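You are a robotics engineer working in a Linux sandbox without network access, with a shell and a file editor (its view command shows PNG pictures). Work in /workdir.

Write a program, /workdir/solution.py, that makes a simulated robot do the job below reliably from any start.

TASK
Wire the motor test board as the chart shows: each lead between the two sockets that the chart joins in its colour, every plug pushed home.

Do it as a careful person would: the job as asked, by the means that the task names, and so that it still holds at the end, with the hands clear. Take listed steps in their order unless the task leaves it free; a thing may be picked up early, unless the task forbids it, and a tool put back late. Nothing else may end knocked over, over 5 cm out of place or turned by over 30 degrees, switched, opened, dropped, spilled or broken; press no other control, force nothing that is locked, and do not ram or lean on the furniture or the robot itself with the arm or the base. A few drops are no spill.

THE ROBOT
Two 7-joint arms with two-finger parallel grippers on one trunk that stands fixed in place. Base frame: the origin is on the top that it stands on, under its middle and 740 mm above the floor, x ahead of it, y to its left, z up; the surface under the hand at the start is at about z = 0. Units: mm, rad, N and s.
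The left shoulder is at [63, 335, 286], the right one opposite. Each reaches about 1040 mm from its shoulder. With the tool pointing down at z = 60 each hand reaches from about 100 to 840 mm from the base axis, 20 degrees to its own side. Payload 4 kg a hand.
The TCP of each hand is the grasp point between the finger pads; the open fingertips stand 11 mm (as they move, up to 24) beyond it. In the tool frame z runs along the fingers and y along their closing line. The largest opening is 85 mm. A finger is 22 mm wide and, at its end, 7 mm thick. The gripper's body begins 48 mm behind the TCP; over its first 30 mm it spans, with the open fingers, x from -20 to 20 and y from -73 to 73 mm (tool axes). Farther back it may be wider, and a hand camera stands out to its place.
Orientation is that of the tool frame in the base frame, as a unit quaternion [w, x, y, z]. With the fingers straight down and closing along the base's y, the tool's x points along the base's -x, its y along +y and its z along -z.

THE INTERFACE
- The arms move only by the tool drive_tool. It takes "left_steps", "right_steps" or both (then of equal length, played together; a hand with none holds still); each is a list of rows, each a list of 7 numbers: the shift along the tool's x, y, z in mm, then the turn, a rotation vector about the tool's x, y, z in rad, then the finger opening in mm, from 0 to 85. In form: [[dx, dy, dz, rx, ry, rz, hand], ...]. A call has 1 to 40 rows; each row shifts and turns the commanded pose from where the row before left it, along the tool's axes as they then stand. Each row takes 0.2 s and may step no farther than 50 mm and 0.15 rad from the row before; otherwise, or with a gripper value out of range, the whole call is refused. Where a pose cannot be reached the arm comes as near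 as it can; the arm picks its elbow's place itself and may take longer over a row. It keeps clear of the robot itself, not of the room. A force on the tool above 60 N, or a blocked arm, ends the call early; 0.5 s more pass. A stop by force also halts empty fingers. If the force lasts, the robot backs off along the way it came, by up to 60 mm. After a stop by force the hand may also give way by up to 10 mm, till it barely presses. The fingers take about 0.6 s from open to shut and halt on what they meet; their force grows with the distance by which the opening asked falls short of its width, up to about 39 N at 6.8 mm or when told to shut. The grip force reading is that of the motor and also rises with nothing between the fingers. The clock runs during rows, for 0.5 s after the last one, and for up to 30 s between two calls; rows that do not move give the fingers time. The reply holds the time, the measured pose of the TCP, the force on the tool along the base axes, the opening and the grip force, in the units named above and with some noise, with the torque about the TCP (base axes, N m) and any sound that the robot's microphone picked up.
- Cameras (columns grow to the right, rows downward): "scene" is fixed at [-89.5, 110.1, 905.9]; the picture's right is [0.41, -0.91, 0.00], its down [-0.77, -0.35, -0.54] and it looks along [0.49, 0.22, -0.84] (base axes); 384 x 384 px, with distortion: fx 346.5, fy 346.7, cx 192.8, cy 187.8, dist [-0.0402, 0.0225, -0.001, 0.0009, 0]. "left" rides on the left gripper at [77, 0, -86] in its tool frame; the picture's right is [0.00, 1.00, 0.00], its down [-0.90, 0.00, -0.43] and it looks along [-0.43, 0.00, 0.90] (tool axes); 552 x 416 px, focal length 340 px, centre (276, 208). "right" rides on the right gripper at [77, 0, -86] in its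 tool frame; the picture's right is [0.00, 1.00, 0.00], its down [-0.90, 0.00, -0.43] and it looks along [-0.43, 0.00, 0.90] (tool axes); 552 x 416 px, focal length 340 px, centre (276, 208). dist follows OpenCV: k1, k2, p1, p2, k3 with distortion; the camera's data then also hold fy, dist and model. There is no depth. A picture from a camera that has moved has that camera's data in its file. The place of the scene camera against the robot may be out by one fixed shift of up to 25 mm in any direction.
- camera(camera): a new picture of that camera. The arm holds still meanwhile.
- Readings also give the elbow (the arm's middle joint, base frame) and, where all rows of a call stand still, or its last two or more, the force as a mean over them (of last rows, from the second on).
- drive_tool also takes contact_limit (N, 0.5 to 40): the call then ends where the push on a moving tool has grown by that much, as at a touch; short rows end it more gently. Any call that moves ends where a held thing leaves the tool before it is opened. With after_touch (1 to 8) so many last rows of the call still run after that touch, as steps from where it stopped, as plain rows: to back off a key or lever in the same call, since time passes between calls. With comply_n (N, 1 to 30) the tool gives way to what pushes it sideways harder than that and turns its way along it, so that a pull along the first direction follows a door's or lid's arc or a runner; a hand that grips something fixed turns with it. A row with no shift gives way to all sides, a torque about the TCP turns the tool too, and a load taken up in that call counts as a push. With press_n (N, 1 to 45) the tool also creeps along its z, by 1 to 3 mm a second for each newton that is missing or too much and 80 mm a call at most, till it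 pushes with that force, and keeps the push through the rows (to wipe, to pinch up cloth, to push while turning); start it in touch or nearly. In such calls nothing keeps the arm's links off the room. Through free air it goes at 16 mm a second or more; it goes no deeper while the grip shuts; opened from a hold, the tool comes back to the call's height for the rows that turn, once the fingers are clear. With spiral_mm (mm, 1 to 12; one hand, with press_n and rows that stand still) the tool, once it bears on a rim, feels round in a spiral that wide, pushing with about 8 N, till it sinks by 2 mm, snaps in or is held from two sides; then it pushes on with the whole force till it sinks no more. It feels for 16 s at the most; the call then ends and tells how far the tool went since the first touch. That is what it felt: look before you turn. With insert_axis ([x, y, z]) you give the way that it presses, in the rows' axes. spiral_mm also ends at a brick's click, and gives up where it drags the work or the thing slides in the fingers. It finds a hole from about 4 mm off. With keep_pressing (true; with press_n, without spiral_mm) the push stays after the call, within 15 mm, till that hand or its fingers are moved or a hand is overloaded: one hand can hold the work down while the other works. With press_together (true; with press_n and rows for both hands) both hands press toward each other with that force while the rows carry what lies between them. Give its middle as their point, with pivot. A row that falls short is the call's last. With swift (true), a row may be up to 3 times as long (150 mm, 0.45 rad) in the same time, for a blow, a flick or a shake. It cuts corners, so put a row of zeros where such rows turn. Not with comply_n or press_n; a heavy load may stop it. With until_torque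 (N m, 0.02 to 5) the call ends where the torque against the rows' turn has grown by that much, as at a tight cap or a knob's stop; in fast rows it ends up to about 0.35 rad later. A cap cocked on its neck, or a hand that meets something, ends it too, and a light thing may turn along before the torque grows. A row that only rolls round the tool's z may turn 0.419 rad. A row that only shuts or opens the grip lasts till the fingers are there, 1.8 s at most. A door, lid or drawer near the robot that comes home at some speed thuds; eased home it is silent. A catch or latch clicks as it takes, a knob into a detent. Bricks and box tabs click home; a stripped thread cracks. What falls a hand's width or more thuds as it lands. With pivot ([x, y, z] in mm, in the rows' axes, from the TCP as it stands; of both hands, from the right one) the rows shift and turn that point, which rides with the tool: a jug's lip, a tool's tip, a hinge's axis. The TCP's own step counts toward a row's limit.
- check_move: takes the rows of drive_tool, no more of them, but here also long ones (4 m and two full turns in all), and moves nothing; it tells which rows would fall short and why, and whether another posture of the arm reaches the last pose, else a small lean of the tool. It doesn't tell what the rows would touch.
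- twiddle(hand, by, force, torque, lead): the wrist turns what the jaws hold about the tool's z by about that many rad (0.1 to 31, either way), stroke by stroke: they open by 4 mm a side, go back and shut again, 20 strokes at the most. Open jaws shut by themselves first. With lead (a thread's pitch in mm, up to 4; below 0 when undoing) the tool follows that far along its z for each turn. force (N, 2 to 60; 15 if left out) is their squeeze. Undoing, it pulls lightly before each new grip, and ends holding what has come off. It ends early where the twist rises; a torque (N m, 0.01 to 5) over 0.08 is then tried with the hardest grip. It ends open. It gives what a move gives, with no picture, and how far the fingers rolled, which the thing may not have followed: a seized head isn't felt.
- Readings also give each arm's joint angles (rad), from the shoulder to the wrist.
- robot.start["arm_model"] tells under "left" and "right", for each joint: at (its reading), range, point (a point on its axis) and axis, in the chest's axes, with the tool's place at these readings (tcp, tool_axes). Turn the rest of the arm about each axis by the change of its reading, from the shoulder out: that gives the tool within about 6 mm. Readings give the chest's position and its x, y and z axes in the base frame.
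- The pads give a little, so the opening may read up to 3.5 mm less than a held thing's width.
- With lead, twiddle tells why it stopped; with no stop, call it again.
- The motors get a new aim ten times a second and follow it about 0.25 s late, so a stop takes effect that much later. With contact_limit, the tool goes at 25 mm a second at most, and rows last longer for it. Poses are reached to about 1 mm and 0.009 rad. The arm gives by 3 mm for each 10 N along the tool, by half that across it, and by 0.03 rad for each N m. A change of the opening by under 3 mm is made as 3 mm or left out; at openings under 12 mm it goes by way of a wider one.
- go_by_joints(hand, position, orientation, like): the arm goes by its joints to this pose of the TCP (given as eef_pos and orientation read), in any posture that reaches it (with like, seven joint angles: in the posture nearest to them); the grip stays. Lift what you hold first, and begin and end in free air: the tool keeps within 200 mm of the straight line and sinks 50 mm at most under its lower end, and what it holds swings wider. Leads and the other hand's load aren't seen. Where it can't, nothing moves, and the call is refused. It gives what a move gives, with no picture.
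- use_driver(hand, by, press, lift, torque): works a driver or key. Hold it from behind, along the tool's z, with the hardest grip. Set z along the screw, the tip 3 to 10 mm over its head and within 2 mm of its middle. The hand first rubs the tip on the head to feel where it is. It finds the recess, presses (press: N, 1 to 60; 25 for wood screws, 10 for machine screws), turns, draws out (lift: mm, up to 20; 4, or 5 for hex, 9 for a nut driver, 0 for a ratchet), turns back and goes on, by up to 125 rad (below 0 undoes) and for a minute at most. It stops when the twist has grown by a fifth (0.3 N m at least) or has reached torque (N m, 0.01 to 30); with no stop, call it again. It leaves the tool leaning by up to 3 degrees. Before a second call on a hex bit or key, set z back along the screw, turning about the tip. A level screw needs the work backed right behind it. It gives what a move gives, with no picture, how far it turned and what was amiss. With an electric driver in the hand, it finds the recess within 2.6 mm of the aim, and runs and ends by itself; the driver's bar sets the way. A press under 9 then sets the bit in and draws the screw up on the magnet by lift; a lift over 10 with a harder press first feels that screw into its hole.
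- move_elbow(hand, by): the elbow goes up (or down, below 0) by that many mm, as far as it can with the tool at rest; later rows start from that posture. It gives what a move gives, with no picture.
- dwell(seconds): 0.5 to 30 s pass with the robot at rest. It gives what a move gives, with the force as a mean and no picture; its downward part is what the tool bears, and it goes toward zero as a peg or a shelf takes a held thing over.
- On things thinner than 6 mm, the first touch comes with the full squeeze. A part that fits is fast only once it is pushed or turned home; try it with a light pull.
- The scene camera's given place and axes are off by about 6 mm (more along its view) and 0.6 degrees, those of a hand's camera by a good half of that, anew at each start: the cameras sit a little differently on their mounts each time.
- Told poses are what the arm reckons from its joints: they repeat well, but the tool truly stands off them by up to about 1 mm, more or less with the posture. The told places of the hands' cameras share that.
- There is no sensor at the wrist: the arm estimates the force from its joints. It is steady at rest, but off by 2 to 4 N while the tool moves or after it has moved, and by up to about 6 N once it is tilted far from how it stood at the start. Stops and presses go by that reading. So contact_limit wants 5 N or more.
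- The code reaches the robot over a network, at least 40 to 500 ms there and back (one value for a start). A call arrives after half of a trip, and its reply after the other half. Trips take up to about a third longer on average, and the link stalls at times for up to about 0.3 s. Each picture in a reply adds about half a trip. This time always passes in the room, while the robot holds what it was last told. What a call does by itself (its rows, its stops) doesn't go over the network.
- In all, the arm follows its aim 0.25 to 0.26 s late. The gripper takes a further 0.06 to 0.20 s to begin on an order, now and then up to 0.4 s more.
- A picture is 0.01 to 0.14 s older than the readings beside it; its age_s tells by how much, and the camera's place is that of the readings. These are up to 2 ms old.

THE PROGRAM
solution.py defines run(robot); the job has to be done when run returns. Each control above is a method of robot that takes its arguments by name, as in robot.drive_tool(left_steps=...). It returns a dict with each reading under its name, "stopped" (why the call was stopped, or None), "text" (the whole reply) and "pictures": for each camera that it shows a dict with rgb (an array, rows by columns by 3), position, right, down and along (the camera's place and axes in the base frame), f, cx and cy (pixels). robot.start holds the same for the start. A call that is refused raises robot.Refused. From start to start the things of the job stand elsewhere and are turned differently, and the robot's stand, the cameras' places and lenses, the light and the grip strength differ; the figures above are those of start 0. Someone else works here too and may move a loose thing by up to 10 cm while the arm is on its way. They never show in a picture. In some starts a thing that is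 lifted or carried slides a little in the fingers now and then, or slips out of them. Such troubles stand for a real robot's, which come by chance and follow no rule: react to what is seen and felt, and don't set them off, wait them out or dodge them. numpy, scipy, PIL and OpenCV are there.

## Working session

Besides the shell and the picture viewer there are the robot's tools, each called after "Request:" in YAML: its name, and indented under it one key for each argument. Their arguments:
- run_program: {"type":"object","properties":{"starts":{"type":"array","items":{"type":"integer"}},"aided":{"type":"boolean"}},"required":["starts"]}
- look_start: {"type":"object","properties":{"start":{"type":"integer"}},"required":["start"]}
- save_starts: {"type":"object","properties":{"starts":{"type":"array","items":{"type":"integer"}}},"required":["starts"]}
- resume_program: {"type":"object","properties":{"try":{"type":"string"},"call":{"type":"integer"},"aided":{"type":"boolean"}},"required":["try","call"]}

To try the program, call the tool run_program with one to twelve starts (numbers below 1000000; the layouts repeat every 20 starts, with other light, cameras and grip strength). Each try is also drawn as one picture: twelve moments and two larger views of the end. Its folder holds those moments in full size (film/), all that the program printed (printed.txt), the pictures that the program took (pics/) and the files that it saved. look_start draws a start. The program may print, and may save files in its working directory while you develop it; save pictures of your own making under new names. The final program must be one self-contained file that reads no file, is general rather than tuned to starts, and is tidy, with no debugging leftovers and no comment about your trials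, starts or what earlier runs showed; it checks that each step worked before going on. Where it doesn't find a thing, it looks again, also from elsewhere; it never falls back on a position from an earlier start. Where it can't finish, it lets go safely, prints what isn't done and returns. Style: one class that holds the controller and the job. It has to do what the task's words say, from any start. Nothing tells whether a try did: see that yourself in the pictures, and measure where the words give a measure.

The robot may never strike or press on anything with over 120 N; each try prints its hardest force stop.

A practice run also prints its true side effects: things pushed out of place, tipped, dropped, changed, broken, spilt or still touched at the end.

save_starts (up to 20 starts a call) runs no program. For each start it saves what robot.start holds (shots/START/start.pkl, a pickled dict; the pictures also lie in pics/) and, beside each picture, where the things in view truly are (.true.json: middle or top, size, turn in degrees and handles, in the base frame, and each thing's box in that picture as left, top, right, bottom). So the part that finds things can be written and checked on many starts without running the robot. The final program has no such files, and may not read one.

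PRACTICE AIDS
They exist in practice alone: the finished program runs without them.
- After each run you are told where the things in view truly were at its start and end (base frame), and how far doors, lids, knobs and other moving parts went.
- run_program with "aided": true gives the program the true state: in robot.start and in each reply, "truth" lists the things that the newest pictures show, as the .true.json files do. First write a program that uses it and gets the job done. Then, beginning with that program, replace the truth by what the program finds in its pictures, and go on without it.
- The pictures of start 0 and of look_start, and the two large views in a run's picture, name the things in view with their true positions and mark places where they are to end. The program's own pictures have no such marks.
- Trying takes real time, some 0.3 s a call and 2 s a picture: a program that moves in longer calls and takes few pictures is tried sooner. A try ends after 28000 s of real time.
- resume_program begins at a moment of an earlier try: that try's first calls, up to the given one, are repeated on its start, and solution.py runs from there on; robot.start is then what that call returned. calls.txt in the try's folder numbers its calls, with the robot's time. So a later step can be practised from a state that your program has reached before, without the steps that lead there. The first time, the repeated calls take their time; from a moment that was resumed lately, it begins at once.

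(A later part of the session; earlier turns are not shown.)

```bash
cd /workdir/dev; cat src/20_board.py src/25_plug.py
```

```text
def dark_spots(view, plane, low, high):
    """Where dark discs of a socket's size lie in a plane (a pose), between two of its corners."""
    step = 1.5
    flat = np.stack(np.meshgrid(*(np.arange(a, b, step) for a, b in zip(low, high))), -1)
    pixels = project(view, flat @ plane[:3, :2].T + plane[:3, 3])
    level = np.log(sample(view.rgb.min(2), pixels) + 10)
    steps = []
    for way in heading(around(12))[:, 1::-1] / step:
        inner, outer = (np.roll(level, np.round(-way * r).astype(int), (0, 1)) for r in (5.5, 11.0))
        steps.append(outer - inner)
    score = ndimage.uniform_filter(np.sort(steps, 0)[2:6].mean(0), 2) * in_picture(view, pixels, 6)
    peaks = (score == ndimage.maximum_filter(score, 11)) & (score > 0.35)
    return flat[peaks][np.argsort(-score[peaks])[:30]]


def socket_spots(view):
    return dark_spots(view, posed(np.eye(3), UP * BOARD_TOP), (-50, -550), (900, 750))


def match_board(spots):
    """The board's (x, y, yaw) that explains most spots, and how many it explains."""
    best, found = 0, None
    model, seen = SOCKET_XY @ [1, 1j], spots @ [1, 1j]
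    for a, b in itertools.combinations(seen, 2):
        if abs(b - a) < 60:
            continue
        spans = model[None] - model[:, None]
        for i, j in zip(*np.nonzero(np.abs(np.abs(spans) - abs(b - a)) < 2 + 0.03 * abs(b - a))):
            turn = (b - a) / spans[i, j]
            gaps = np.abs((a + (model - model[i]) * turn)[:, None] - seen)
            hit = gaps.min(1) < 4
            if hit.sum() > best:
                own, other = model[hit], seen[gaps.argmin(1)[hit]]
                yaw = np.angle(np.vdot(own - own.mean(), other - other.mean()))
                middle = other.mean() - own.mean() * np.exp(1j * yaw)
                best, found = hit.sum(), np.array([middle.real, middle.imag, yaw])
    return found, best


def socket_pixel(view, near):
    """The pixel of the middle of the socket near this point, from its rim; None if unclear."""
    grey = view.rgb.mean(2)
    ways = heading(around(32))
    terms = np.column_stack([ways[:, :2], np.ones(32)])
    middle = np.array(near, float)
    for span in (4.0, 2.5, 2.0):
        radii = SOCKET_RADIUS + np.linspace(-span, span, 25)
        pixels = project(view, middle + ways[:, None] * radii[:, None])
        if not in_picture(view, pixels).all():
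            return None
        profile = sample(grey, pixels)
        rise = np.maximum(np.diff(profile), 0) ** 2
        rim = rise @ (radii[1:] + radii[:-1]) / 2 / (rise.sum(1) + 1e-6)
        good = profile[:, -1] > 1.3 * profile[:, 2]
        for _ in range(3):
            if good.sum() < 18:
                return None
            fit = np.linalg.lstsq(terms[good], rim[good], rcond=None)[0]
            miss = np.abs(rim - terms @ fit)
            good &= miss < max(0.3, 2.5 * np.median(miss[good]))
        middle[:2] += fit[:2]
    if good.sum() < 20 or miss[good].mean() > 0.3 or abs(fit[2] - SOCKET_RADIUS) > 0.8:
        return None
    return project(view, middle)


def on_board(board, points):
    """Points of the board's frame in the base frame."""
    return np.asarray(points, float) @ yawed(board[2]).T + [board[0], board[1], 0]


def to_board(board, points):
    return (np.asarray(points, float) - [board[0], board[1], 0]) @ yawed(board[2])


def socket_places(board):
    return on_board(board, np.column_stack([SOCKET_XY, np.full(len(SOCKET_XY), BOARD_TOP)]))


def fit_board(views, board):
    """The board's place and each hand camera's mounting error, from the sockets in these views."""
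    def unpack(x):
        return x[:3] / [1, 1, 1000], {"left": x[3:9], "right": x[9:15]}

    def misses(x):
        board, errors = unpack(x)
        arm_shifts, view_shifts = dict(zip(HANDS, x[15:21].reshape(2, 3))), x[21:].reshape(-1, 3)
        gaps = [project(corrected(view, errors[view.hand]), socket_places(board)[seen] + arm_shifts[view.hand] + shift)
                - pixels for (view, seen, pixels), shift in zip(sightings, view_shifts)]
        return np.concatenate([np.concatenate(gaps).ravel() / 0.15, x[3:15] / np.tile([5, 5, 5, 9, 9, 9], 2),
                               x[15:21] / 0.6, x[21:] / 0.25])

    sightings = []
    for view in views:
        own, count = match_board(socket_spots(view))
        if count < 6 or length(own[:2] - board[:2]) > 25:
            continue
        pixels = [socket_pixel(view, place) for place in socket_places(own)]
        seen = [i for i, pixel in enumerate(pixels) if pixel is not None]
        if len(seen) >= 4:
            sightings.append((view, seen, np.array([pixels[i] for i in seen])))
    if any(sum(view.hand == hand for view, _, _ in sightings) < 2 for hand in HANDS):
        raise Trouble("the board's sockets are not seen clearly enough")
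    start = np.concatenate([board * [1, 1, 1000], np.zeros(18 + 3 * len(sightings))])
    return unpack(least_squares(misses, start, loss="soft_l1").x)


def board_shift(view, board):
    """How far the sockets in a close view stand off their reckoned places."""
    places = socket_places(board)
    places = places[length(places - view.position) < 220]
    sightings = [(place, pixel) for place in places if (pixel := socket_pixel(view, place)) is not None]
    if not sightings:
        return np.zeros(3)
    places, pixels = map(np.array, zip(*sightings))
    return least_squares(lambda shift: np.append((project(view, places + shift) - pixels) / 0.5, shift / 0.8),
                         np.zeros(3), loss="soft_l1").x


def board_white(views, board):
    """How white looks in these views of the board, scaled to a green of 1."""
    x, y = combinations(np.arange(-110, 20, 6), np.arange(-120, 121, 6))
    face = on_board(board, np.column_stack([x, y, np.full(len(x), BOARD_TOP)]))
    colours = np.concatenate([sample(view.rgb, project(view, face)) for view in views])
    colours = colours[colours[:, 1] > 0.7 * np.percentile(colours[:, 1], 70)]
    if np.mean(colours.max(1) < 245) > 0.1:
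        colours = colours[colours.max(1) < 245]
    return np.median(colours / colours[:, 1:2], 0) / CREAM


def chart_pairs(view, board):
    """The two sockets that the chart joins in each colour; None if it cannot be read."""
    for lean, scale in itertools.product((0.35, 0.15, 0.55), (1.22, 1.28, 1.16, 1.34, 1.1, 1.04)):
        rise = yawed(board[2]) @ [np.sin(lean), 0, np.cos(lean)]
        plane = posed(frame(np.cross(rise, heading(board[2] + np.pi / 2)), rise), on_board(board, [300, 0, 150]))
        spots = dark_spots(view, plane, (-150, -230), (150, 230))
        layout, count = match_board(spots / scale)
        if count < 10 or abs(layout[2]) > 0.3:
            continue
        gaps = length(socket_places(layout)[:, None, :2] - spots / scale)
        seen = gaps.min(1) < 6
        pixels = project(view, spots[gaps.argmin(1)[seen]] @ plane[:3, :2].T + plane[:3, 3])
        warp = cv2.findHomography(SOCKET_XY[seen], pixels)[0]
        rings = SOCKET_XY[:, None, None] + np.multiply.outer([3.0, 11.0], heading(around(16))[:, :2])
        colours = sample(view.rgb, cv2.perspectiveTransform(rings.reshape(1, -1, 2), warp).reshape(rings.shape))
        dots = 160 * np.median(colours[:, 0], 1) / (np.percentile(colours[:, 1], 65, 1) + 1)
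        likes = np.array([likeness(dots, colour) for colour in COLOURS])
        pairs = {colour: [name for name, best, like in zip(SOCKETS, likes.argmax(0), likes.max(0))
                          if best == index and like > 0.3] for index, colour in enumerate(COLOURS)}
        if all(len(pair) == 2 for pair in pairs.values()):
            return pairs
    return None


# Places (along a plug's pin, across it) on its body and collar, and beside the one with the given number.
ON_PLUG = np.array([*itertools.product((-10, -3.5, 3.5, 10), (-3, 3)), (-18, 0)])
BY_PLUG = np.array([*itertools.product((-10, -3.5, 3.5, 10), (-11.5, 11.5)), (-22, -8), (-22, 8), (21, -4.5), (21, 4.5), (21, 0)])
BY_WHICH = [*range(8), 0, 1, 6, 7, 6]


def plug_scores(views, colour, middles, pins):
    """How well plugs with these middles and pin directions match each view; nan outside it.
    A plug has its lead's colour, is even along its length and stands out from all round it."""
    scores = []
    for view in views:
        across = unit(np.cross(pins, middles - view.position))
        middle = project(view, middles)
        steps = np.stack([project(view, middles + way) - middle for way in (pins, across)], 1)
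        on, by = (middle[:, None] + pattern @ steps for pattern in (ON_PLUG, BY_PLUG))
        inside, outside = (sample(shaded(view), pixels) for pixels in (on, by))
        uneven = length(inside[:, 2:8] - inside[:, :6]).mean(1, keepdims=True)
        contrast = length(inside[:, BY_WHICH] - outside)
        contrast = contrast / (contrast + 2 * uneven + 0.6)
        own, others = (sample(coloured(view, colour), pixels) for pixels in (on, by))
        contrast *= 1 - (0.15 if colour == "white" else 0.6) * others
        score = (contrast.mean(1) + contrast[:, :8].min(1) / 3 + contrast[:, 10:].min(1) / 3) * own.mean(1) / 1.4
        scores.append(np.where(in_sight(view, middles), score, np.nan))
    return np.array(scores)


def in_sight(view, points):
    """Whether points lie in the picture, and not where the open fingers show in it."""
    pixels = project(view, points)
    aside, below = np.abs(pixels[..., 0] - view.centre[0]), pixels[..., 1] - view.centre[1]
    return in_picture(view, pixels, 10) & ((below < 45) | (aside < 100))


def agreed(scores):
    """The views' mean score, lowered by their worst one and where few of them see the place."""
    count = np.isfinite(scores).sum(0)
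    worst = np.nan_to_num(scores, nan=1.0).min(0)
    return (np.nansum(scores, 0) + worst * (count > 0)) / (count + 1 + 0.3 * (count < len(scores)))


def find_plugs(views, colour, places, pins, most=2, least=0.3):
    """The best plugs of a colour among these places and pin directions, as (score, middle, pin)."""
    hits = agreed(np.array([np.where(in_sight(view, places), sample(coloured(view, colour), project(view, places)), np.nan)
                            for view in views]))
    places = places[hits > 0.25]
    for some, kept in ((pins[::3], 2500), (pins, 0)):
        if not len(places):
            return []
        scores = np.array([agreed(plug_scores(views, colour, places, np.broadcast_to(pin, places.shape))) for pin in some])
        if kept:
            places = places[np.argsort(-scores.max(0))[:kept]]
    pins, scores = pins[scores.argmax(0)], scores.max(0)
    found = []
    while len(found) < most and scores.max() > least:
        best = scores.argmax()
        found.append((scores[best], places[best], pins[best]))
        scores[length(places - places[best]) < 26] = 0
    return found


def plug_outline(eye):
    """Points on the edges of a plug as seen from eye (in its frame): place, way outwards, and
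    whether the plug's colour ends there."""
    points, ways, ends = [], [], []
    for along, (a, b) in enumerate(((1, 2), (0, 2), (0, 1))):
        for signs in itertools.product((-1, 1), repeat=2):
            corner = np.zeros(3)
            corner[[a, b]] = signs * (BODY_HALF[[a, b]] - BEVEL)
            facing = signs * unit(eye - corner)[[a, b]]
            inner = facing.min() > 0.3
            if facing.max() > 0 and (inner or facing.min() < 0):
                way = unit(np.cross(np.eye(3)[along], eye - corner))
                way *= np.sign(way @ corner)
                edge = corner + 0.75 * BEVEL * (unit(np.sign(corner)) if inner else way)
                for share in np.linspace(-0.75, 0.75, 7 if along == 2 else 4):
                    points.append(edge + np.eye(3)[along] * BODY_HALF[along] * share)
                    ways.append(way)
                    ends.append(not inner)
    across = unit(np.cross(UP, eye))
    onward = np.cross(unit(eye), across)
    for along, way in [*itertools.product((21, 23, 25), (across, -across))] + [(PIN_TIP - PIN_RADIUS, onward)] * 2:
        points.append(UP * along + way * PIN_RADIUS)
        ways.append(way)
        ends.append(False)
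    for along, way in itertools.product((-19.5, -21), (across, -across)):
        points.append(UP * along + way * COLLAR_RADIUS)
        ways.append(way)
        ends.append(False)
    return np.array(points), np.array(ways), np.array(ends)


def plug_edges(view, colour, plug, reach):
    """The outline's points, their image normals, the edges found near them and how clear those are."""
    points, ways, ends = plug_outline((view.position - plug[:3, 3]) @ plug[:3, :3])
    pixels = project(view, placed(plug, points))
    normals = project(view, placed(plug, points + ways)) - pixels
    scale, normals = length(normals).mean(), unit(normals)
    offsets = np.arange(-16, 16.1, 0.5)
    lines = pixels[:, None] + normals[:, None] * offsets[:, None]
    shades = sample(cv2.GaussianBlur(view.rgb, (0, 0), 0.6), lines)
    own = sample(coloured(view, colour), lines)
    change = length(np.roll(shades, 1, 1) - np.roll(shades, -1, 1))
    border = np.where(ends[:, None], 0.1 + np.maximum(np.roll(own, 4, 1) - np.roll(own, -4, 1), 0), 0.5)
    window = np.where(ends, reach, min(reach, 1.0))[:, None] * scale + 0.5
    strength = (change / np.sqrt(4 * shades.mean(-1) + 40) * border
                * np.exp(-(offsets / window) ** 2 / 2) * (np.abs(offsets) < 14))
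    shift = offsets[strength.argmax(1)]
    for _ in range(3):
        near = change ** 2 * np.exp(-(offsets - shift[:, None]) ** 2 / 2) + 1e-9
        shift = near @ offsets / near.sum(1)
    clear = np.tanh(strength.max(1) / 0.5) * np.where(ends, 1.0, 0.5) * in_picture(view, pixels, 4)
    return points, normals, pixels + normals * shift[:, None], clear


def fit_plug(views, colour, plug, leeway, expected=None):
    """Fit a plug's pose to its edges in the views. It is held to the expected pose (else the
    first) by leeway: mm along and rad about that pose's own axes. Gives the pose and its support."""
    expected = plug if expected is None else expected
    back = np.linalg.inv(expected) @ plug
    state = np.concatenate([back[:3, 3], turn_of(back[:3, :3])])
    nudges = np.vstack([np.zeros(6), np.eye(6) * 1e-3])
    for reach in (2.5, 2.0, 1.4, 1.0, 0.7, 0.7):
        poses = expected @ posed(turned((state + nudges)[:, 3:]), (state + nudges)[:, :3])
        edges = [plug_edges(view, colour, poses[0], reach) for view in views]
        misses = np.concatenate([dot(project(view, placed(poses, points)) - found, normals)
                                 for view, (points, normals, found, _) in zip(views, edges)], 1)
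        clear = np.concatenate([edge[3] for edge in edges])
        slopes, step = (misses[1:] - misses[0]).T / 1e-3, np.zeros(6)
        for _ in range(3):
            weights = clear / (1 + ((misses[0] + slopes @ step) / reach) ** 2)
            step = -np.linalg.solve((slopes.T * weights) @ slopes + np.diag(np.power(leeway, -2.0)),
                                    (slopes.T * weights) @ misses[0] + state * np.power(leeway, -2.0))
        state += step
    support = weights.sum() / sum(len(edge[3]) for edge in edges)
    return expected @ posed(turned(state[3:]), state[:3]), support


def lying_plugs(views, colour, board, low, high):
    """The plugs of a colour that lie between two corners (board frame), on the table or the board."""
    x, y, z = combinations(np.arange(low[0], high[0], 2.5), np.arange(low[1], high[1], 2.5), [8.0, BOARD_TOP + 8])
    places = np.column_stack([x, y, z])
    raised = np.all(np.abs(places[:, :2]) < BOARD_HALF + 3, 1)
    free = box_gaps(places, np.concatenate([BOARD_BOXES[1:], BENCH_BOXES[1:]])) > 2
    places = on_board(board, places[free & (raised == (z > BOARD_TOP))])
    plugs = []
    for score, middle, pin in find_plugs(views, colour, places, heading(around(32)), most=3):
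        seeing = [view for view in views if in_sight(view, middle)]
        plug, support = fit_plug(seeing, colour, posed(frame(pin, UP), middle - 2 * UP), [2, 4, 4, 0.3, 0.04, 0.03])
        plugs.append(SimpleNamespace(pose=plug, score=score, support=support))
    return plugs


def cable_behind(views, colour, plug):
    """How clearly (0 to 1) the views show a cable leaving the back of a plug."""
    bends = np.array([0, *(np.multiply.outer([0.15, 0.3], np.exp(1j * around(8)))).ravel()])
    along = np.arange(4, 25, 4)
    sideways = np.outer(bends, along)
    points = placed(plug, np.stack([sideways.real, sideways.imag, 0 * sideways.real - 22 - along], -1))
    scores = []
    for view in views:
        across = 4.5 * unit(np.cross(plug[:3, 2], plug[:3, 3] - view.position))
        middle, *flanks = (sample(shaded(view), project(view, points + side * across)) for side in (0, -1, 1))
        contrast = np.minimum(*(length(middle - flank) for flank in flanks))
        scores.append(np.tanh(contrast) * sample(coloured(view, colour), project(view, points)))
    return np.mean(scores, (0, 2)).max()


def hanging_plug(views, colour, centre):
    """The pose of the plug that hangs near this place; None if none is seen."""
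    span = np.arange(-84, 85, 4)
    places = centre + np.column_stack(combinations(span, span, np.arange(-52, 61, 4)))
    tilt, way = combinations(np.radians([15, 30, 45]), around(10))
    pins = np.vstack([-UP, heading(way) * np.sin(tilt)[:, None] - UP * np.cos(tilt)[:, None]])
    best, found = 1.15, None
    for score, middle, pin in find_plugs(views, colour, places, pins, most=4, least=0.45):
        for plug in posed(frame(pin, heading(np.radians([0, 30, 60]))), middle):
            plug, support = fit_plug(views, colour, plug, [5, 5, 5, 0.25, 0.25, 0.3])
            merit = score + 1.5 * support + cable_behind(views, colour, plug) / 2 - length(middle - centre) / 300
            if merit > best:
                best, found = merit, plug
    return found


def standing_plug(views, colour, socket, azimuths=np.radians(np.arange(0, 90, 10))):
    """The pose of the plug that stands in a socket, and how far it is from home."""
    options = []
    for azimuth in azimuths:
        plugs = posed(frame(-UP, heading(azimuth)), socket + np.outer(BODY_HALF[2] + np.arange(-1, 16, 0.5), UP))
        scores = 0
        for view in views:
            points, ways, ends = plug_outline((view.position - plugs[0, :3, 3]) @ plugs[0, :3, :3])
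            seen = points[:, 2] <= BODY_HALF[2]
            inner, outer = (project(view, placed(plugs, (points + side * ways)[seen])) for side in (-1, 1))
            steps = length(sample(shaded(view), inner) - sample(shaded(view), outer))
            own, beyond = (sample(coloured(view, colour), pixels) for pixels in (inner, outer))
            scores += np.mean(steps / (steps + 1.5) * (0.3 + own) - 0.3 * beyond * ends[seen] * (colour != "white"), 1)
        options.append((scores.max(), plugs[scores.argmax()]))
    plug, _ = fit_plug(views, colour, max(options, key=lambda option: option[0])[1], [0.4, 0.4, 1.5, 0.02, 0.02, 0.1])
    return plug, plug[2, 3] - socket[2] - BODY_HALF[2]


def socket_empty(views, socket):
    """Whether the views show the dark face of a socket, with no plug on it."""
    rings = socket + np.multiply.outer([4.5, 12], heading(around(12)))
    shades = [sample(view.rgb.max(2), project(view, rings)) for view in views]
    return any(socket_pixel(view, socket) is not None and np.mean(inner < 0.65 * np.median(outer)) > 0.9
               for view, (inner, outer) in zip(views, shades))


def cable_points(views, colours, board):
    """Places over the board where all views see a lead of one of these colours."""
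    places = on_board(board, np.column_stack(combinations(np.arange(-130, 81, 2.5), np.arange(-150, 151, 2.5),
                                                          np.arange(BOARD_TOP + 2, 165, 2.5))))
    found = [np.zeros((0, 3))]
    for colour in colours:
        own = places
        for view in views:
            own = own[sample(coloured(view, colour), project(view, own)) > 0.4]
        found.append(own)
    return np.unique(np.round(np.concatenate(found) / 6), axis=0) * 6


def strangers(view, colour, plug):
    """The share of the ground on and beside a lying plug that other leads take up."""
    y, z = combinations(np.arange(-22, 23, 2), np.arange(-14, 15, 2))
    pixels = project(view, placed(plug, np.column_stack([0 * y, y, z])))
    return np.mean(np.max([sample(coloured(view, other), pixels) for other in COLOURS if other != colour], 0) > 0.5)
```

```bash
cd /workdir/dev; cat src/30_arm.py; cat src/85_pick.py
```

```text
def posture(shoulder, poses):
    """The arm with its elbow up at these tool poses; ease is below 0 where it is cramped or short."""
    along = poses[..., :3, 2]
    wrist = poses[..., :3, 3] - WRIST * along
    reach, swing = length(wrist - shoulder), bearing(wrist - shoulder)
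    span = np.clip(reach, 150, UPPER_ARM + FOREARM - 1)
    rise = (np.arcsin((wrist - shoulder)[..., 2] / reach)
            + np.arccos((UPPER_ARM ** 2 + span ** 2 - FOREARM ** 2) / (2 * UPPER_ARM * span)))
    upper = heading(swing) * np.cos(rise)[..., None] + UP * np.sin(rise)[..., None]
    elbow = shoulder + UPPER_ARM * upper
    fore = unit(wrist - elbow)
    hinge, bend, side = np.cross(UP, heading(swing)), unit(np.cross(fore, along)), -poses[..., :3, 1]
    twist = np.arctan2(dot(np.cross(hinge, bend), fore), dot(hinge, bend))
    flex = np.arccos(np.clip(dot(fore, along), -1, 1))
    roll = np.arctan2(dot(np.cross(bend, side), along), dot(bend, side))
    joints = np.stack([-swing, np.pi / 2 - rise, 0 * rise, np.arccos(dot(upper, fore)), twist, flex, roll], -1)
    ease = np.min([(reach - 275) / 300, (722 - reach) / 300, flex - 0.3, 1.92 - flex,
                   2.97 - np.abs(roll), 2.3 - np.abs(twist)], 0)
    return SimpleNamespace(joints=joints, elbow=elbow, wrist=wrist, swing=swing, roll=roll, ease=ease)


def tool_poses(shoulder, joints):
    """The tool poses of an arm whose joints (a row for each pose) stand as posture gives them."""
    upper = Rotation.from_euler("ZY", joints[:, :2] * [-1, 1]).as_matrix()
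    fore = upper @ turned(np.outer(joints[:, 3], [0, 1, 0]))
    tool = fore @ Rotation.from_euler("ZYZ", joints[:, 4:] + [0, 0, np.pi]).as_matrix()
    return posed(tool, shoulder + UPPER_ARM * upper[..., 2] + FOREARM * fore[..., 2] + WRIST * tool[..., 2])


def arm_balls(shoulder, poses):
    """Middles and radii of balls that fill the hand and its arm."""
    arm = posture(shoulder, poses)
    share = np.arange(6)[:, None] / 6
    links = [a[..., None, :] * (1 - share) + b[..., None, :] * share
             for a, b in ((arm.wrist, arm.elbow), (arm.elbow, shoulder))]
    return (np.concatenate([placed(poses, HAND_BALLS[:, :3])] + links, -2),
            np.concatenate([HAND_BALLS[:, 3], np.full(12, 50.0)]))


def finger_points(opening):
    """Points on the outsides of the fingers, in the tool frame."""
    corners = FINGER_CORNERS + np.outer(np.interp(FINGER_CORNERS[:, 2], [-70, -30], [0.1, 0.5]), [0, opening, 0])
    return np.concatenate([corners * [x, y, 1] for x in (-1, 0, 1) for y in (-1, 1)])


def box_gaps(points, boxes):
    """Each point's distance from the nearest box; below 0 inside one."""
    beyond = np.maximum(boxes[:, 0] - points[..., None, :], points[..., None, :] - boxes[:, 1])
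    return (length(np.maximum(beyond, 0)) + np.minimum(beyond.max(-1), 0)).min(-1)


def ball_gaps(one, other):
    gaps = length(one[0][..., :, None, :] - other[0][..., None, :, :])
    return (gaps - one[1][:, None] - other[1]).min((-1, -2))


def yaw_between(shoulder, start, goal):
    """The turn about the vertical from start to goal that keeps the last joint off its stop."""
    first, last = posture(shoulder, start), posture(shoulder, goal)
    rough = last.swing - last.roll - first.swing + first.roll
    return rough + wrap(azimuth_of(goal) - azimuth_of(start) - rough)


def yaw_tied(start, goal, pivots):
    """The turn about the vertical that keeps the back of the hand, and its cable, towards a pivot."""
    first, last = bearing(start[..., :3, 3] - pivots[0]), bearing(goal[..., :3, 3] - pivots[1])
    return wrap(last - first) + wrap(azimuth_of(goal) - last) - wrap(azimuth_of(start) - first)


def between(start, goal, yaw, shares, pivots=None):
    """Poses on the way from start to goal: straight, or swung round a pivot (its first and last place)."""
    azimuth = azimuth_of(start)
    first, last = yawed(-azimuth) @ start[:3, :3], yawed(-azimuth - yaw) @ goal[:3, :3]
    axes = yawed(azimuth + yaw * shares) @ first @ turned(np.outer(shares, turn_of(first.T @ last)))
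    a, b = start[:3, 3], goal[:3, 3]
    if pivots is None:
        return posed(axes, a + np.outer(shares, b - a))
    a, b = a - pivots[0], b - pivots[1]
    swing = wrap(bearing(b) - bearing(a))
    spokes = (yawed(swing * shares) @ (a + np.outer(shares, yawed(-swing) @ b - a))[..., None])[..., 0]
    return posed(axes, pivots[0] + np.outer(shares, pivots[1] - pivots[0]) + spokes)


def rows_along(poses, opening):
    """The rows of drive_tool that lead through these poses from the first on."""
    steps = np.linalg.inv(poses[:-1]) @ poses[1:]
    return np.column_stack([steps[:, :3, 3], turn_of(steps[:, :3, :3]), np.full(len(steps), opening)])


def paced(path, step, gentle=False):
    """Each hand's poses of path(shares of the way), as close together as rows have to be."""
    count = 1
    while True:
        shares = np.linspace(0, 1, count + 1)
        ways = path((1 - np.cos(np.pi * shares)) / 2 if gentle else shares)
        rows = np.concatenate([rows_along(way, 0) for way in ways.values()])
        excess = max(length(rows[:, :3]).max() / step, length(rows[:, 3:6]).max() / 0.145)
        if excess <= 1:
            return ways
        count = max(count + 1, int(count * excess))


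def joined(legs):
    """The hands' ways along these legs, one after the other."""
    return {hand: np.concatenate([legs[0][hand][:1]] + [leg[hand][1:] for leg in legs]) for hand in legs[0]}


def stacked(*groups):
    """One row of poses for each hand, from groups that hold one pose or several a hand."""
    return {hand: np.concatenate([np.reshape(group[hand], (-1, 4, 4)) for group in groups]) for hand in groups[0]}


def chosen(poses, which):
    return {hand: own[which] for hand, own in poses.items()}


def raised(poses, by):
    return {hand: shifted(own, np.multiply.outer(by, UP)) for hand, own in poses.items()}


def viewing_poses(target, distance, sight):
    """Tool poses whose camera sees the target from about this direction, and how far off it each is."""
    off, way, roll = combinations(np.radians([0, 12, 24, 36, 48]), around(8), around(16))
    basis = frame(sight, np.array([0.6, 0.8, 0.0]))
    sights = (heading(way) * np.sin(off)[:, None] + UP * np.cos(off)[:, None]) @ basis.T
    axes = frame(sights, heading(roll) @ basis.T) @ frame(unit(CAMERA_AXES @ [0, -0.15, 1]), np.eye(3)[0]).T
    return posed(axes, target - distance * sights, CAMERA_AT), off


def station(centre, azimuth, turn, lean, out, up):
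    side = azimuth + np.radians(turn)
    return posed(leaning(side, np.radians(lean)), centre + heading(side) * out + UP * up)


def abreast(centre, azimuth):
    """Both hands' poses across a place, with the left one towards azimuth."""
    return {hand: station(centre, azimuth + np.pi * (hand == "right"), *ABREAST) for hand in HANDS}


def lead_under(poses):
    """Points along a lead that hangs from a hand at these poses."""
    return (poses[..., :3, 3] - 55 * poses[..., :3, 0])[..., None, :] - np.outer(np.linspace(40, 235, 6), UP)


def backed(poses, by):
    """These tool poses, drawn back along the fingers."""
    return shifted(poses, -by * poses[..., :3, 2])


def above(poses):
    """These poses, and those on the way up from them."""
    return np.array([shifted(poses, height * UP) for height in (0, 150, 260)])


def holding(slant, middle):
    """A plug's poses in the tool frame, with its pin slanted from the fingers towards the camera."""
    return posed(turned(np.multiply.outer(slant, [0, 1, 0])), middle)


def slant_of(hold):
    return np.arctan2(hold[0, 2], hold[2, 2])


def insertable(hold):
    """Whether a plug held like this sits firmly and can go home before the fingers meet the board."""
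    across, _, along = (FINGERTIP - hold[:3, 3]) @ hold[:3, :3]
    return abs(slant_of(hold) - SLANT) < 0.28 and 2 < along < BODY_HALF[2] - 1.2 and 2 < across < 17


def snagging(cables, tips):
    """How far pins with their tips at these places reach below the cables beside them."""
    near = length(tips[..., None, :2] - cables[:, :2]) < 13
    return np.max(near * (cables[:, 2] + 5 - tips[..., None, 2]), -1, initial=0)


def crushing(cables, poses):
    """How far a hand that comes down to these poses presses the cables down, as a cost."""
    beside = cables[:, None] - placed(poses, HAND_BALLS[:8, :3])[..., None, :, :]
    under = length(beside[..., :2]) < HAND_BALLS[:8, 3]
    depths = np.max(under * (beside[..., 2] + HAND_BALLS[:8, 3] / 2), -1, initial=0)
    return np.tanh(depths.sum(-1) / 2500) * 2


def crowded(gaps, need, want):
    """A cost for clearances: 0 from the wanted one on, 100 or more below the needed one."""
    return np.maximum(1 - gaps / want, 0) + 100 * ((gaps < need) + np.maximum(need - gaps, 0) / want)

    # Picking a lead up

    def survey(self):
        spots = ((-40, -240), (120, -240), (120, 260), (-40, 260))
        self.overview = [self.look(on_board(self.board, [x, y, 0]), 420) for x, y in spots]

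    def best_pick(self, plugs, views, hands):
        """The best of the ways to take one of these lying plugs from above: cost, hand, tool pose and plug."""
        leans = np.radians([0, -18, 15])
        corner = FINGERTIP[0] * np.sin(np.abs(leans))
        depth = FINGERTIP[2] - (1.5 - corner) / np.cos(leans)
        holds = holding(np.pi / 2 + leans, np.column_stack([6 * np.sign(leans), 0 * leans, depth]))
        options = [(33, None, None, None)]
        for plug, hand in itertools.product(plugs, hands):
            middle = plug.pose[:3, 3]
            poses = posed(frame(plug.pose[:3, 2] * [1, 1, 0], UP), middle) @ np.linalg.inv(holds)
            floor = BOARD_TOP if middle[2] > BOARD_TOP else 0
            clutter = min(strangers(view, self.colour, plug.pose) for view in views if in_sight(view, middle))
            costs = (self.awkward(hand, poses, 22, 1, 20, floor) + self.awkward(hand, above(poses)[1:], 85).sum(0)
                     + 3 * np.abs(leans) + 25 * clutter + 8 * max(0.8 - plug.score, 0) + 8 * max(0.35 - plug.support, 0)
                     + 5 * sum(length(middle - place) < 20 for place in self.shunned))
            pose = poses[costs.argmin()]
            options.append((costs.min() + self.resting_pose(OTHER[hand], *above(pose))[0] / 3, hand, pose, plug.pose))
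        return min(options, key=lambda option: option[0])

    def plug_near(self, views, place, reach):
        """The lying plug of the lead in work that these views show near a place."""
        middle = to_board(self.board, place)[:2]
        plugs = [plug for plug in lying_plugs(views, self.colour, self.board, middle - reach, middle + reach)
                 if plug.score > 0.5]
        if not plugs:
            self.shunned.append(place)
            raise Trouble(f"the {self.colour} plug is not where it was seen")
        return max(plugs, key=lambda plug: plug.score + plug.support)

    def pick(self):
        """Take the lead by a plug from above, and lift it till it hangs."""
        if not self.overview:
            self.survey()
        plugs = lying_plugs(self.overview, self.colour, self.board, (-330, -480), (330, 480))
        _, hand, pose, plug = self.best_pick([plug for plug in plugs if plug.score > 0.45], self.overview, HANDS)
        if hand is None:
            raise Trouble(f"no {self.colour} plug is seen within reach")
        self.rest(OTHER[hand], *above(pose))
        self.opening[hand] = 85.0
        for height, reach in ((150, 110), (45, 20)):
            self.travel(hand, shifted(pose, UP * height))
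            views = [self.picture(hand)]
            _, _, pose, plug = self.best_pick([self.plug_near(views, plug[:3, 3], reach)], views, [hand])
            if pose is None:
                raise Trouble(f"the {self.colour} plug cannot be reached")
        self.opening[hand] = 22.0
        self.move(hand, shifted(pose, UP * 20), step=8)
        blocked = self.drive(self.ways({hand: pose}, step=4), contact_limit=9)
        if not blocked or self.pose(hand)[2, 3] < pose[2, 3] + 2:
            self.grip(hand, 0)
        if not 10 < self.width(hand) < 14:
            self.shunned.append(plug[:3, 3])
            self.grip(hand, 22)
            raise Trouble(f"the fingers missed the {self.colour} plug")
        self.held[hand] = np.linalg.inv(pose) @ plug
        self.lift(hand, plug)

    def lift(self, hand, plug):
        """Lift a plug, if possible towards its lead's middle, till the lead hangs."""
        options = []
        for back, height in itertools.product((100, 50, 0, -50), (290, 260)):
            top = posed(leaning(bearing(plug[:3, 2])), plug[:3, 3] - back * plug[:3, 2] + height * UP)
            stops = self.pose(hand), shifted(self.pose(hand), 60 * UP), top
            ways = self.ways_through([{hand: stop} for stop in stops], step=25, gentle=True)
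            options.append((self.awkward(hand, ways[hand][6:], 12).max() - (back + height) / 100, ways))
        self.follow(min(options, key=lambda option: option[0])[1])

    # Passing it between the hands

    def hanging_places(self, taker):
        """For each side from which this hand may come, the roomiest place for it to watch and take a hanging plug."""
        x, y, z, azimuth = combinations(np.arange(-200, 201, 40), np.arange(-360, 361, 40), [130, 170, 210], around(24))
        centres = on_board(self.board, np.column_stack([x, y, z]))
        ground = to_board(self.board, centres - np.multiply.outer([0, 1.3, 2], heading(azimuth) * z[:, None]))
        gaps = box_gaps(ground * [1, 1, 0], np.concatenate([BOARD_BOXES, BENCH_BOXES[1:]]))
        costs = np.hypot(x, y) / 500 + crowded(gaps, -np.inf, 70).sum(0) / 2 + 100 * ((gaps[0] < 70) & (z < 200))

        def poses(hand, stand):
            return station(centres[costs < 100], azimuth[costs < 100] + np.pi * (hand != taker), *stand)

        holder, takes, holds = OTHER[taker], (*REACH_IN, *WATCH, LET_GO, ABREAST), (HOLD_FLAT, HOLD_UPRIGHT, ABREAST)
        for hand, stand in [*itertools.product([taker], takes), *itertools.product([holder], holds), (taker, HOLD_UPRIGHT), (holder, LET_GO)]:
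            costs[costs < 100] += self.awkward(hand, poses(hand, stand), 85, 15, 50)
        for pair in [*itertools.product(takes[:-1], [HOLD_UPRIGHT]), (ABREAST, ABREAST)]:
            costs[costs < 100] += crowded(self.apart({taker: poses(taker, pair[0]), holder: poses(holder, pair[1])}), 5, 30)
        best = costs.reshape(-1, 24).argmin(0) * 24 + np.arange(24)
        return SimpleNamespace(centres=centres[best], azimuths=azimuth[best], costs=costs[best],
                               abreast=abreast(centres[best], azimuth[best] + np.pi * (taker == "right")))

    def stand(self, hand, stand, taker):
        centre, azimuth = self.plan.hang[taker]
        return station(centre, azimuth + np.pi * (hand != taker), *stand)

    def stands(self, stand, taker):
        return {hand: self.stand(hand, stand, taker) for hand in HANDS}

    def watch(self, hand):
        """Look at the hanging plug from two sides in turn till it is still; gives its pose and the last views."""
        views, last = [], None
        for stand in WATCH * 7:
            self.travel(hand, self.stand(hand, stand, hand))
            views = [*views[-1:], self.picture(hand)]
            plug = hanging_plug(views, self.colour, self.plan.hang[hand][0]) if len(views) == 2 else None
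            if plug is not None and last is not None and length(plug[:3, 3] - last[:3, 3]) < 2:
                return plug, views
            last = plug
        raise Trouble(f"no {self.colour} plug is seen to hang still")

    def reach_for(self, hand, plug):
        """The best tool pose for taking a hanging plug pin down."""
        turn, slant = combinations(np.radians(np.arange(-60, 61, 5)), SLANT + np.radians([0, 6, 12]))
        side = heading(self.plan.hang[hand][1] + turn)
        faces = posed(frame(plug[:3, 2], side), plug[:3, 3])
        poses = faces @ np.linalg.inv(holding(slant, GRIP_POINT))
        askew = np.abs(wrap(4 * bearing(faces[:, :3, 0] @ plug[:3, :3]))) / 4
        gaps = self.apart({hand: poses, OTHER[hand]: self.pose(OTHER[hand])})
        costs = (self.awkward(hand, poses, 85) + self.awkward(hand, backed(poses, 30), 85) + crowded(gaps, 5, 20)
                 + 8 * askew ** 2 + np.abs(turn) + 5 * (slant - SLANT))
        if costs.min() >= 100:
            raise Trouble(f"the hanging {self.colour} plug cannot be reached")
        return poses[costs.argmin()]

    def take(self, hand):
        """Take the plug that hangs from the other hand, pin down."""
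        holder = OTHER[hand]
        self.opening[hand] = 85.0
        flat = slant_of(self.held[holder]) > 1
        self.travel(holder, self.stand(holder, HOLD_FLAT if flat else HOLD_UPRIGHT, hand))
        plug, views = self.watch(hand)
        self.move(hand, backed(self.reach_for(hand, plug), 30), step=25)
        plug, _ = fit_plug([*views, self.picture(hand)], self.colour, plug, [3, 3, 3, 0.15, 0.15, 0.2])
        self.move(hand, self.reach_for(hand, plug), step=10)
        plug, _ = fit_plug([self.picture(hand)], self.colour, plug, [3, 3, 3, 0.03, 0.03, 0.1])
        self.grip(hand, 0)
        if not 10 < self.width(hand) < 13.5:
            self.grip(hand, 85)
            raise Trouble(f"the fingers missed the hanging {self.colour} plug")
        hold = np.linalg.inv(self.pose(hand)) @ plug
        self.held[hand] = holding(slant_of(hold), hold[:3, 3] * [1, 0, 1])
        self.check_hold(hand, self.picture(hand))
        self.follow(self.ways(self.stands(ABREAST, hand), step=25))

    def check_hold(self, hand, view):
        """See how the plug sits in the fingers now."""
        expected = self.pose(hand) @ self.held[hand]
        plug, _ = fit_plug([view], self.colour, expected, [2, 0.7, 2, 0.02, 0.03, 0.02])
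        self.held[hand] = np.linalg.inv(self.pose(hand)) @ plug

    def hand_over(self, hand):
        """Let this hand's plug go, so that it hangs from the other hand."""
        taker = hand if self.winding(self.stands(ABREAST, hand))[1] == self.winding(self.poses())[1] else OTHER[hand]
        self.carry(self.stands(ABREAST, taker))
        self.follow(self.ways({hand: self.stand(hand, LET_GO, taker),
                               OTHER[hand]: self.stand(OTHER[hand], HOLD_UPRIGHT, taker)}, step=25))
        self.grip(hand, 85)
        self.move(hand, backed(self.pose(hand), 50), step=15)
```

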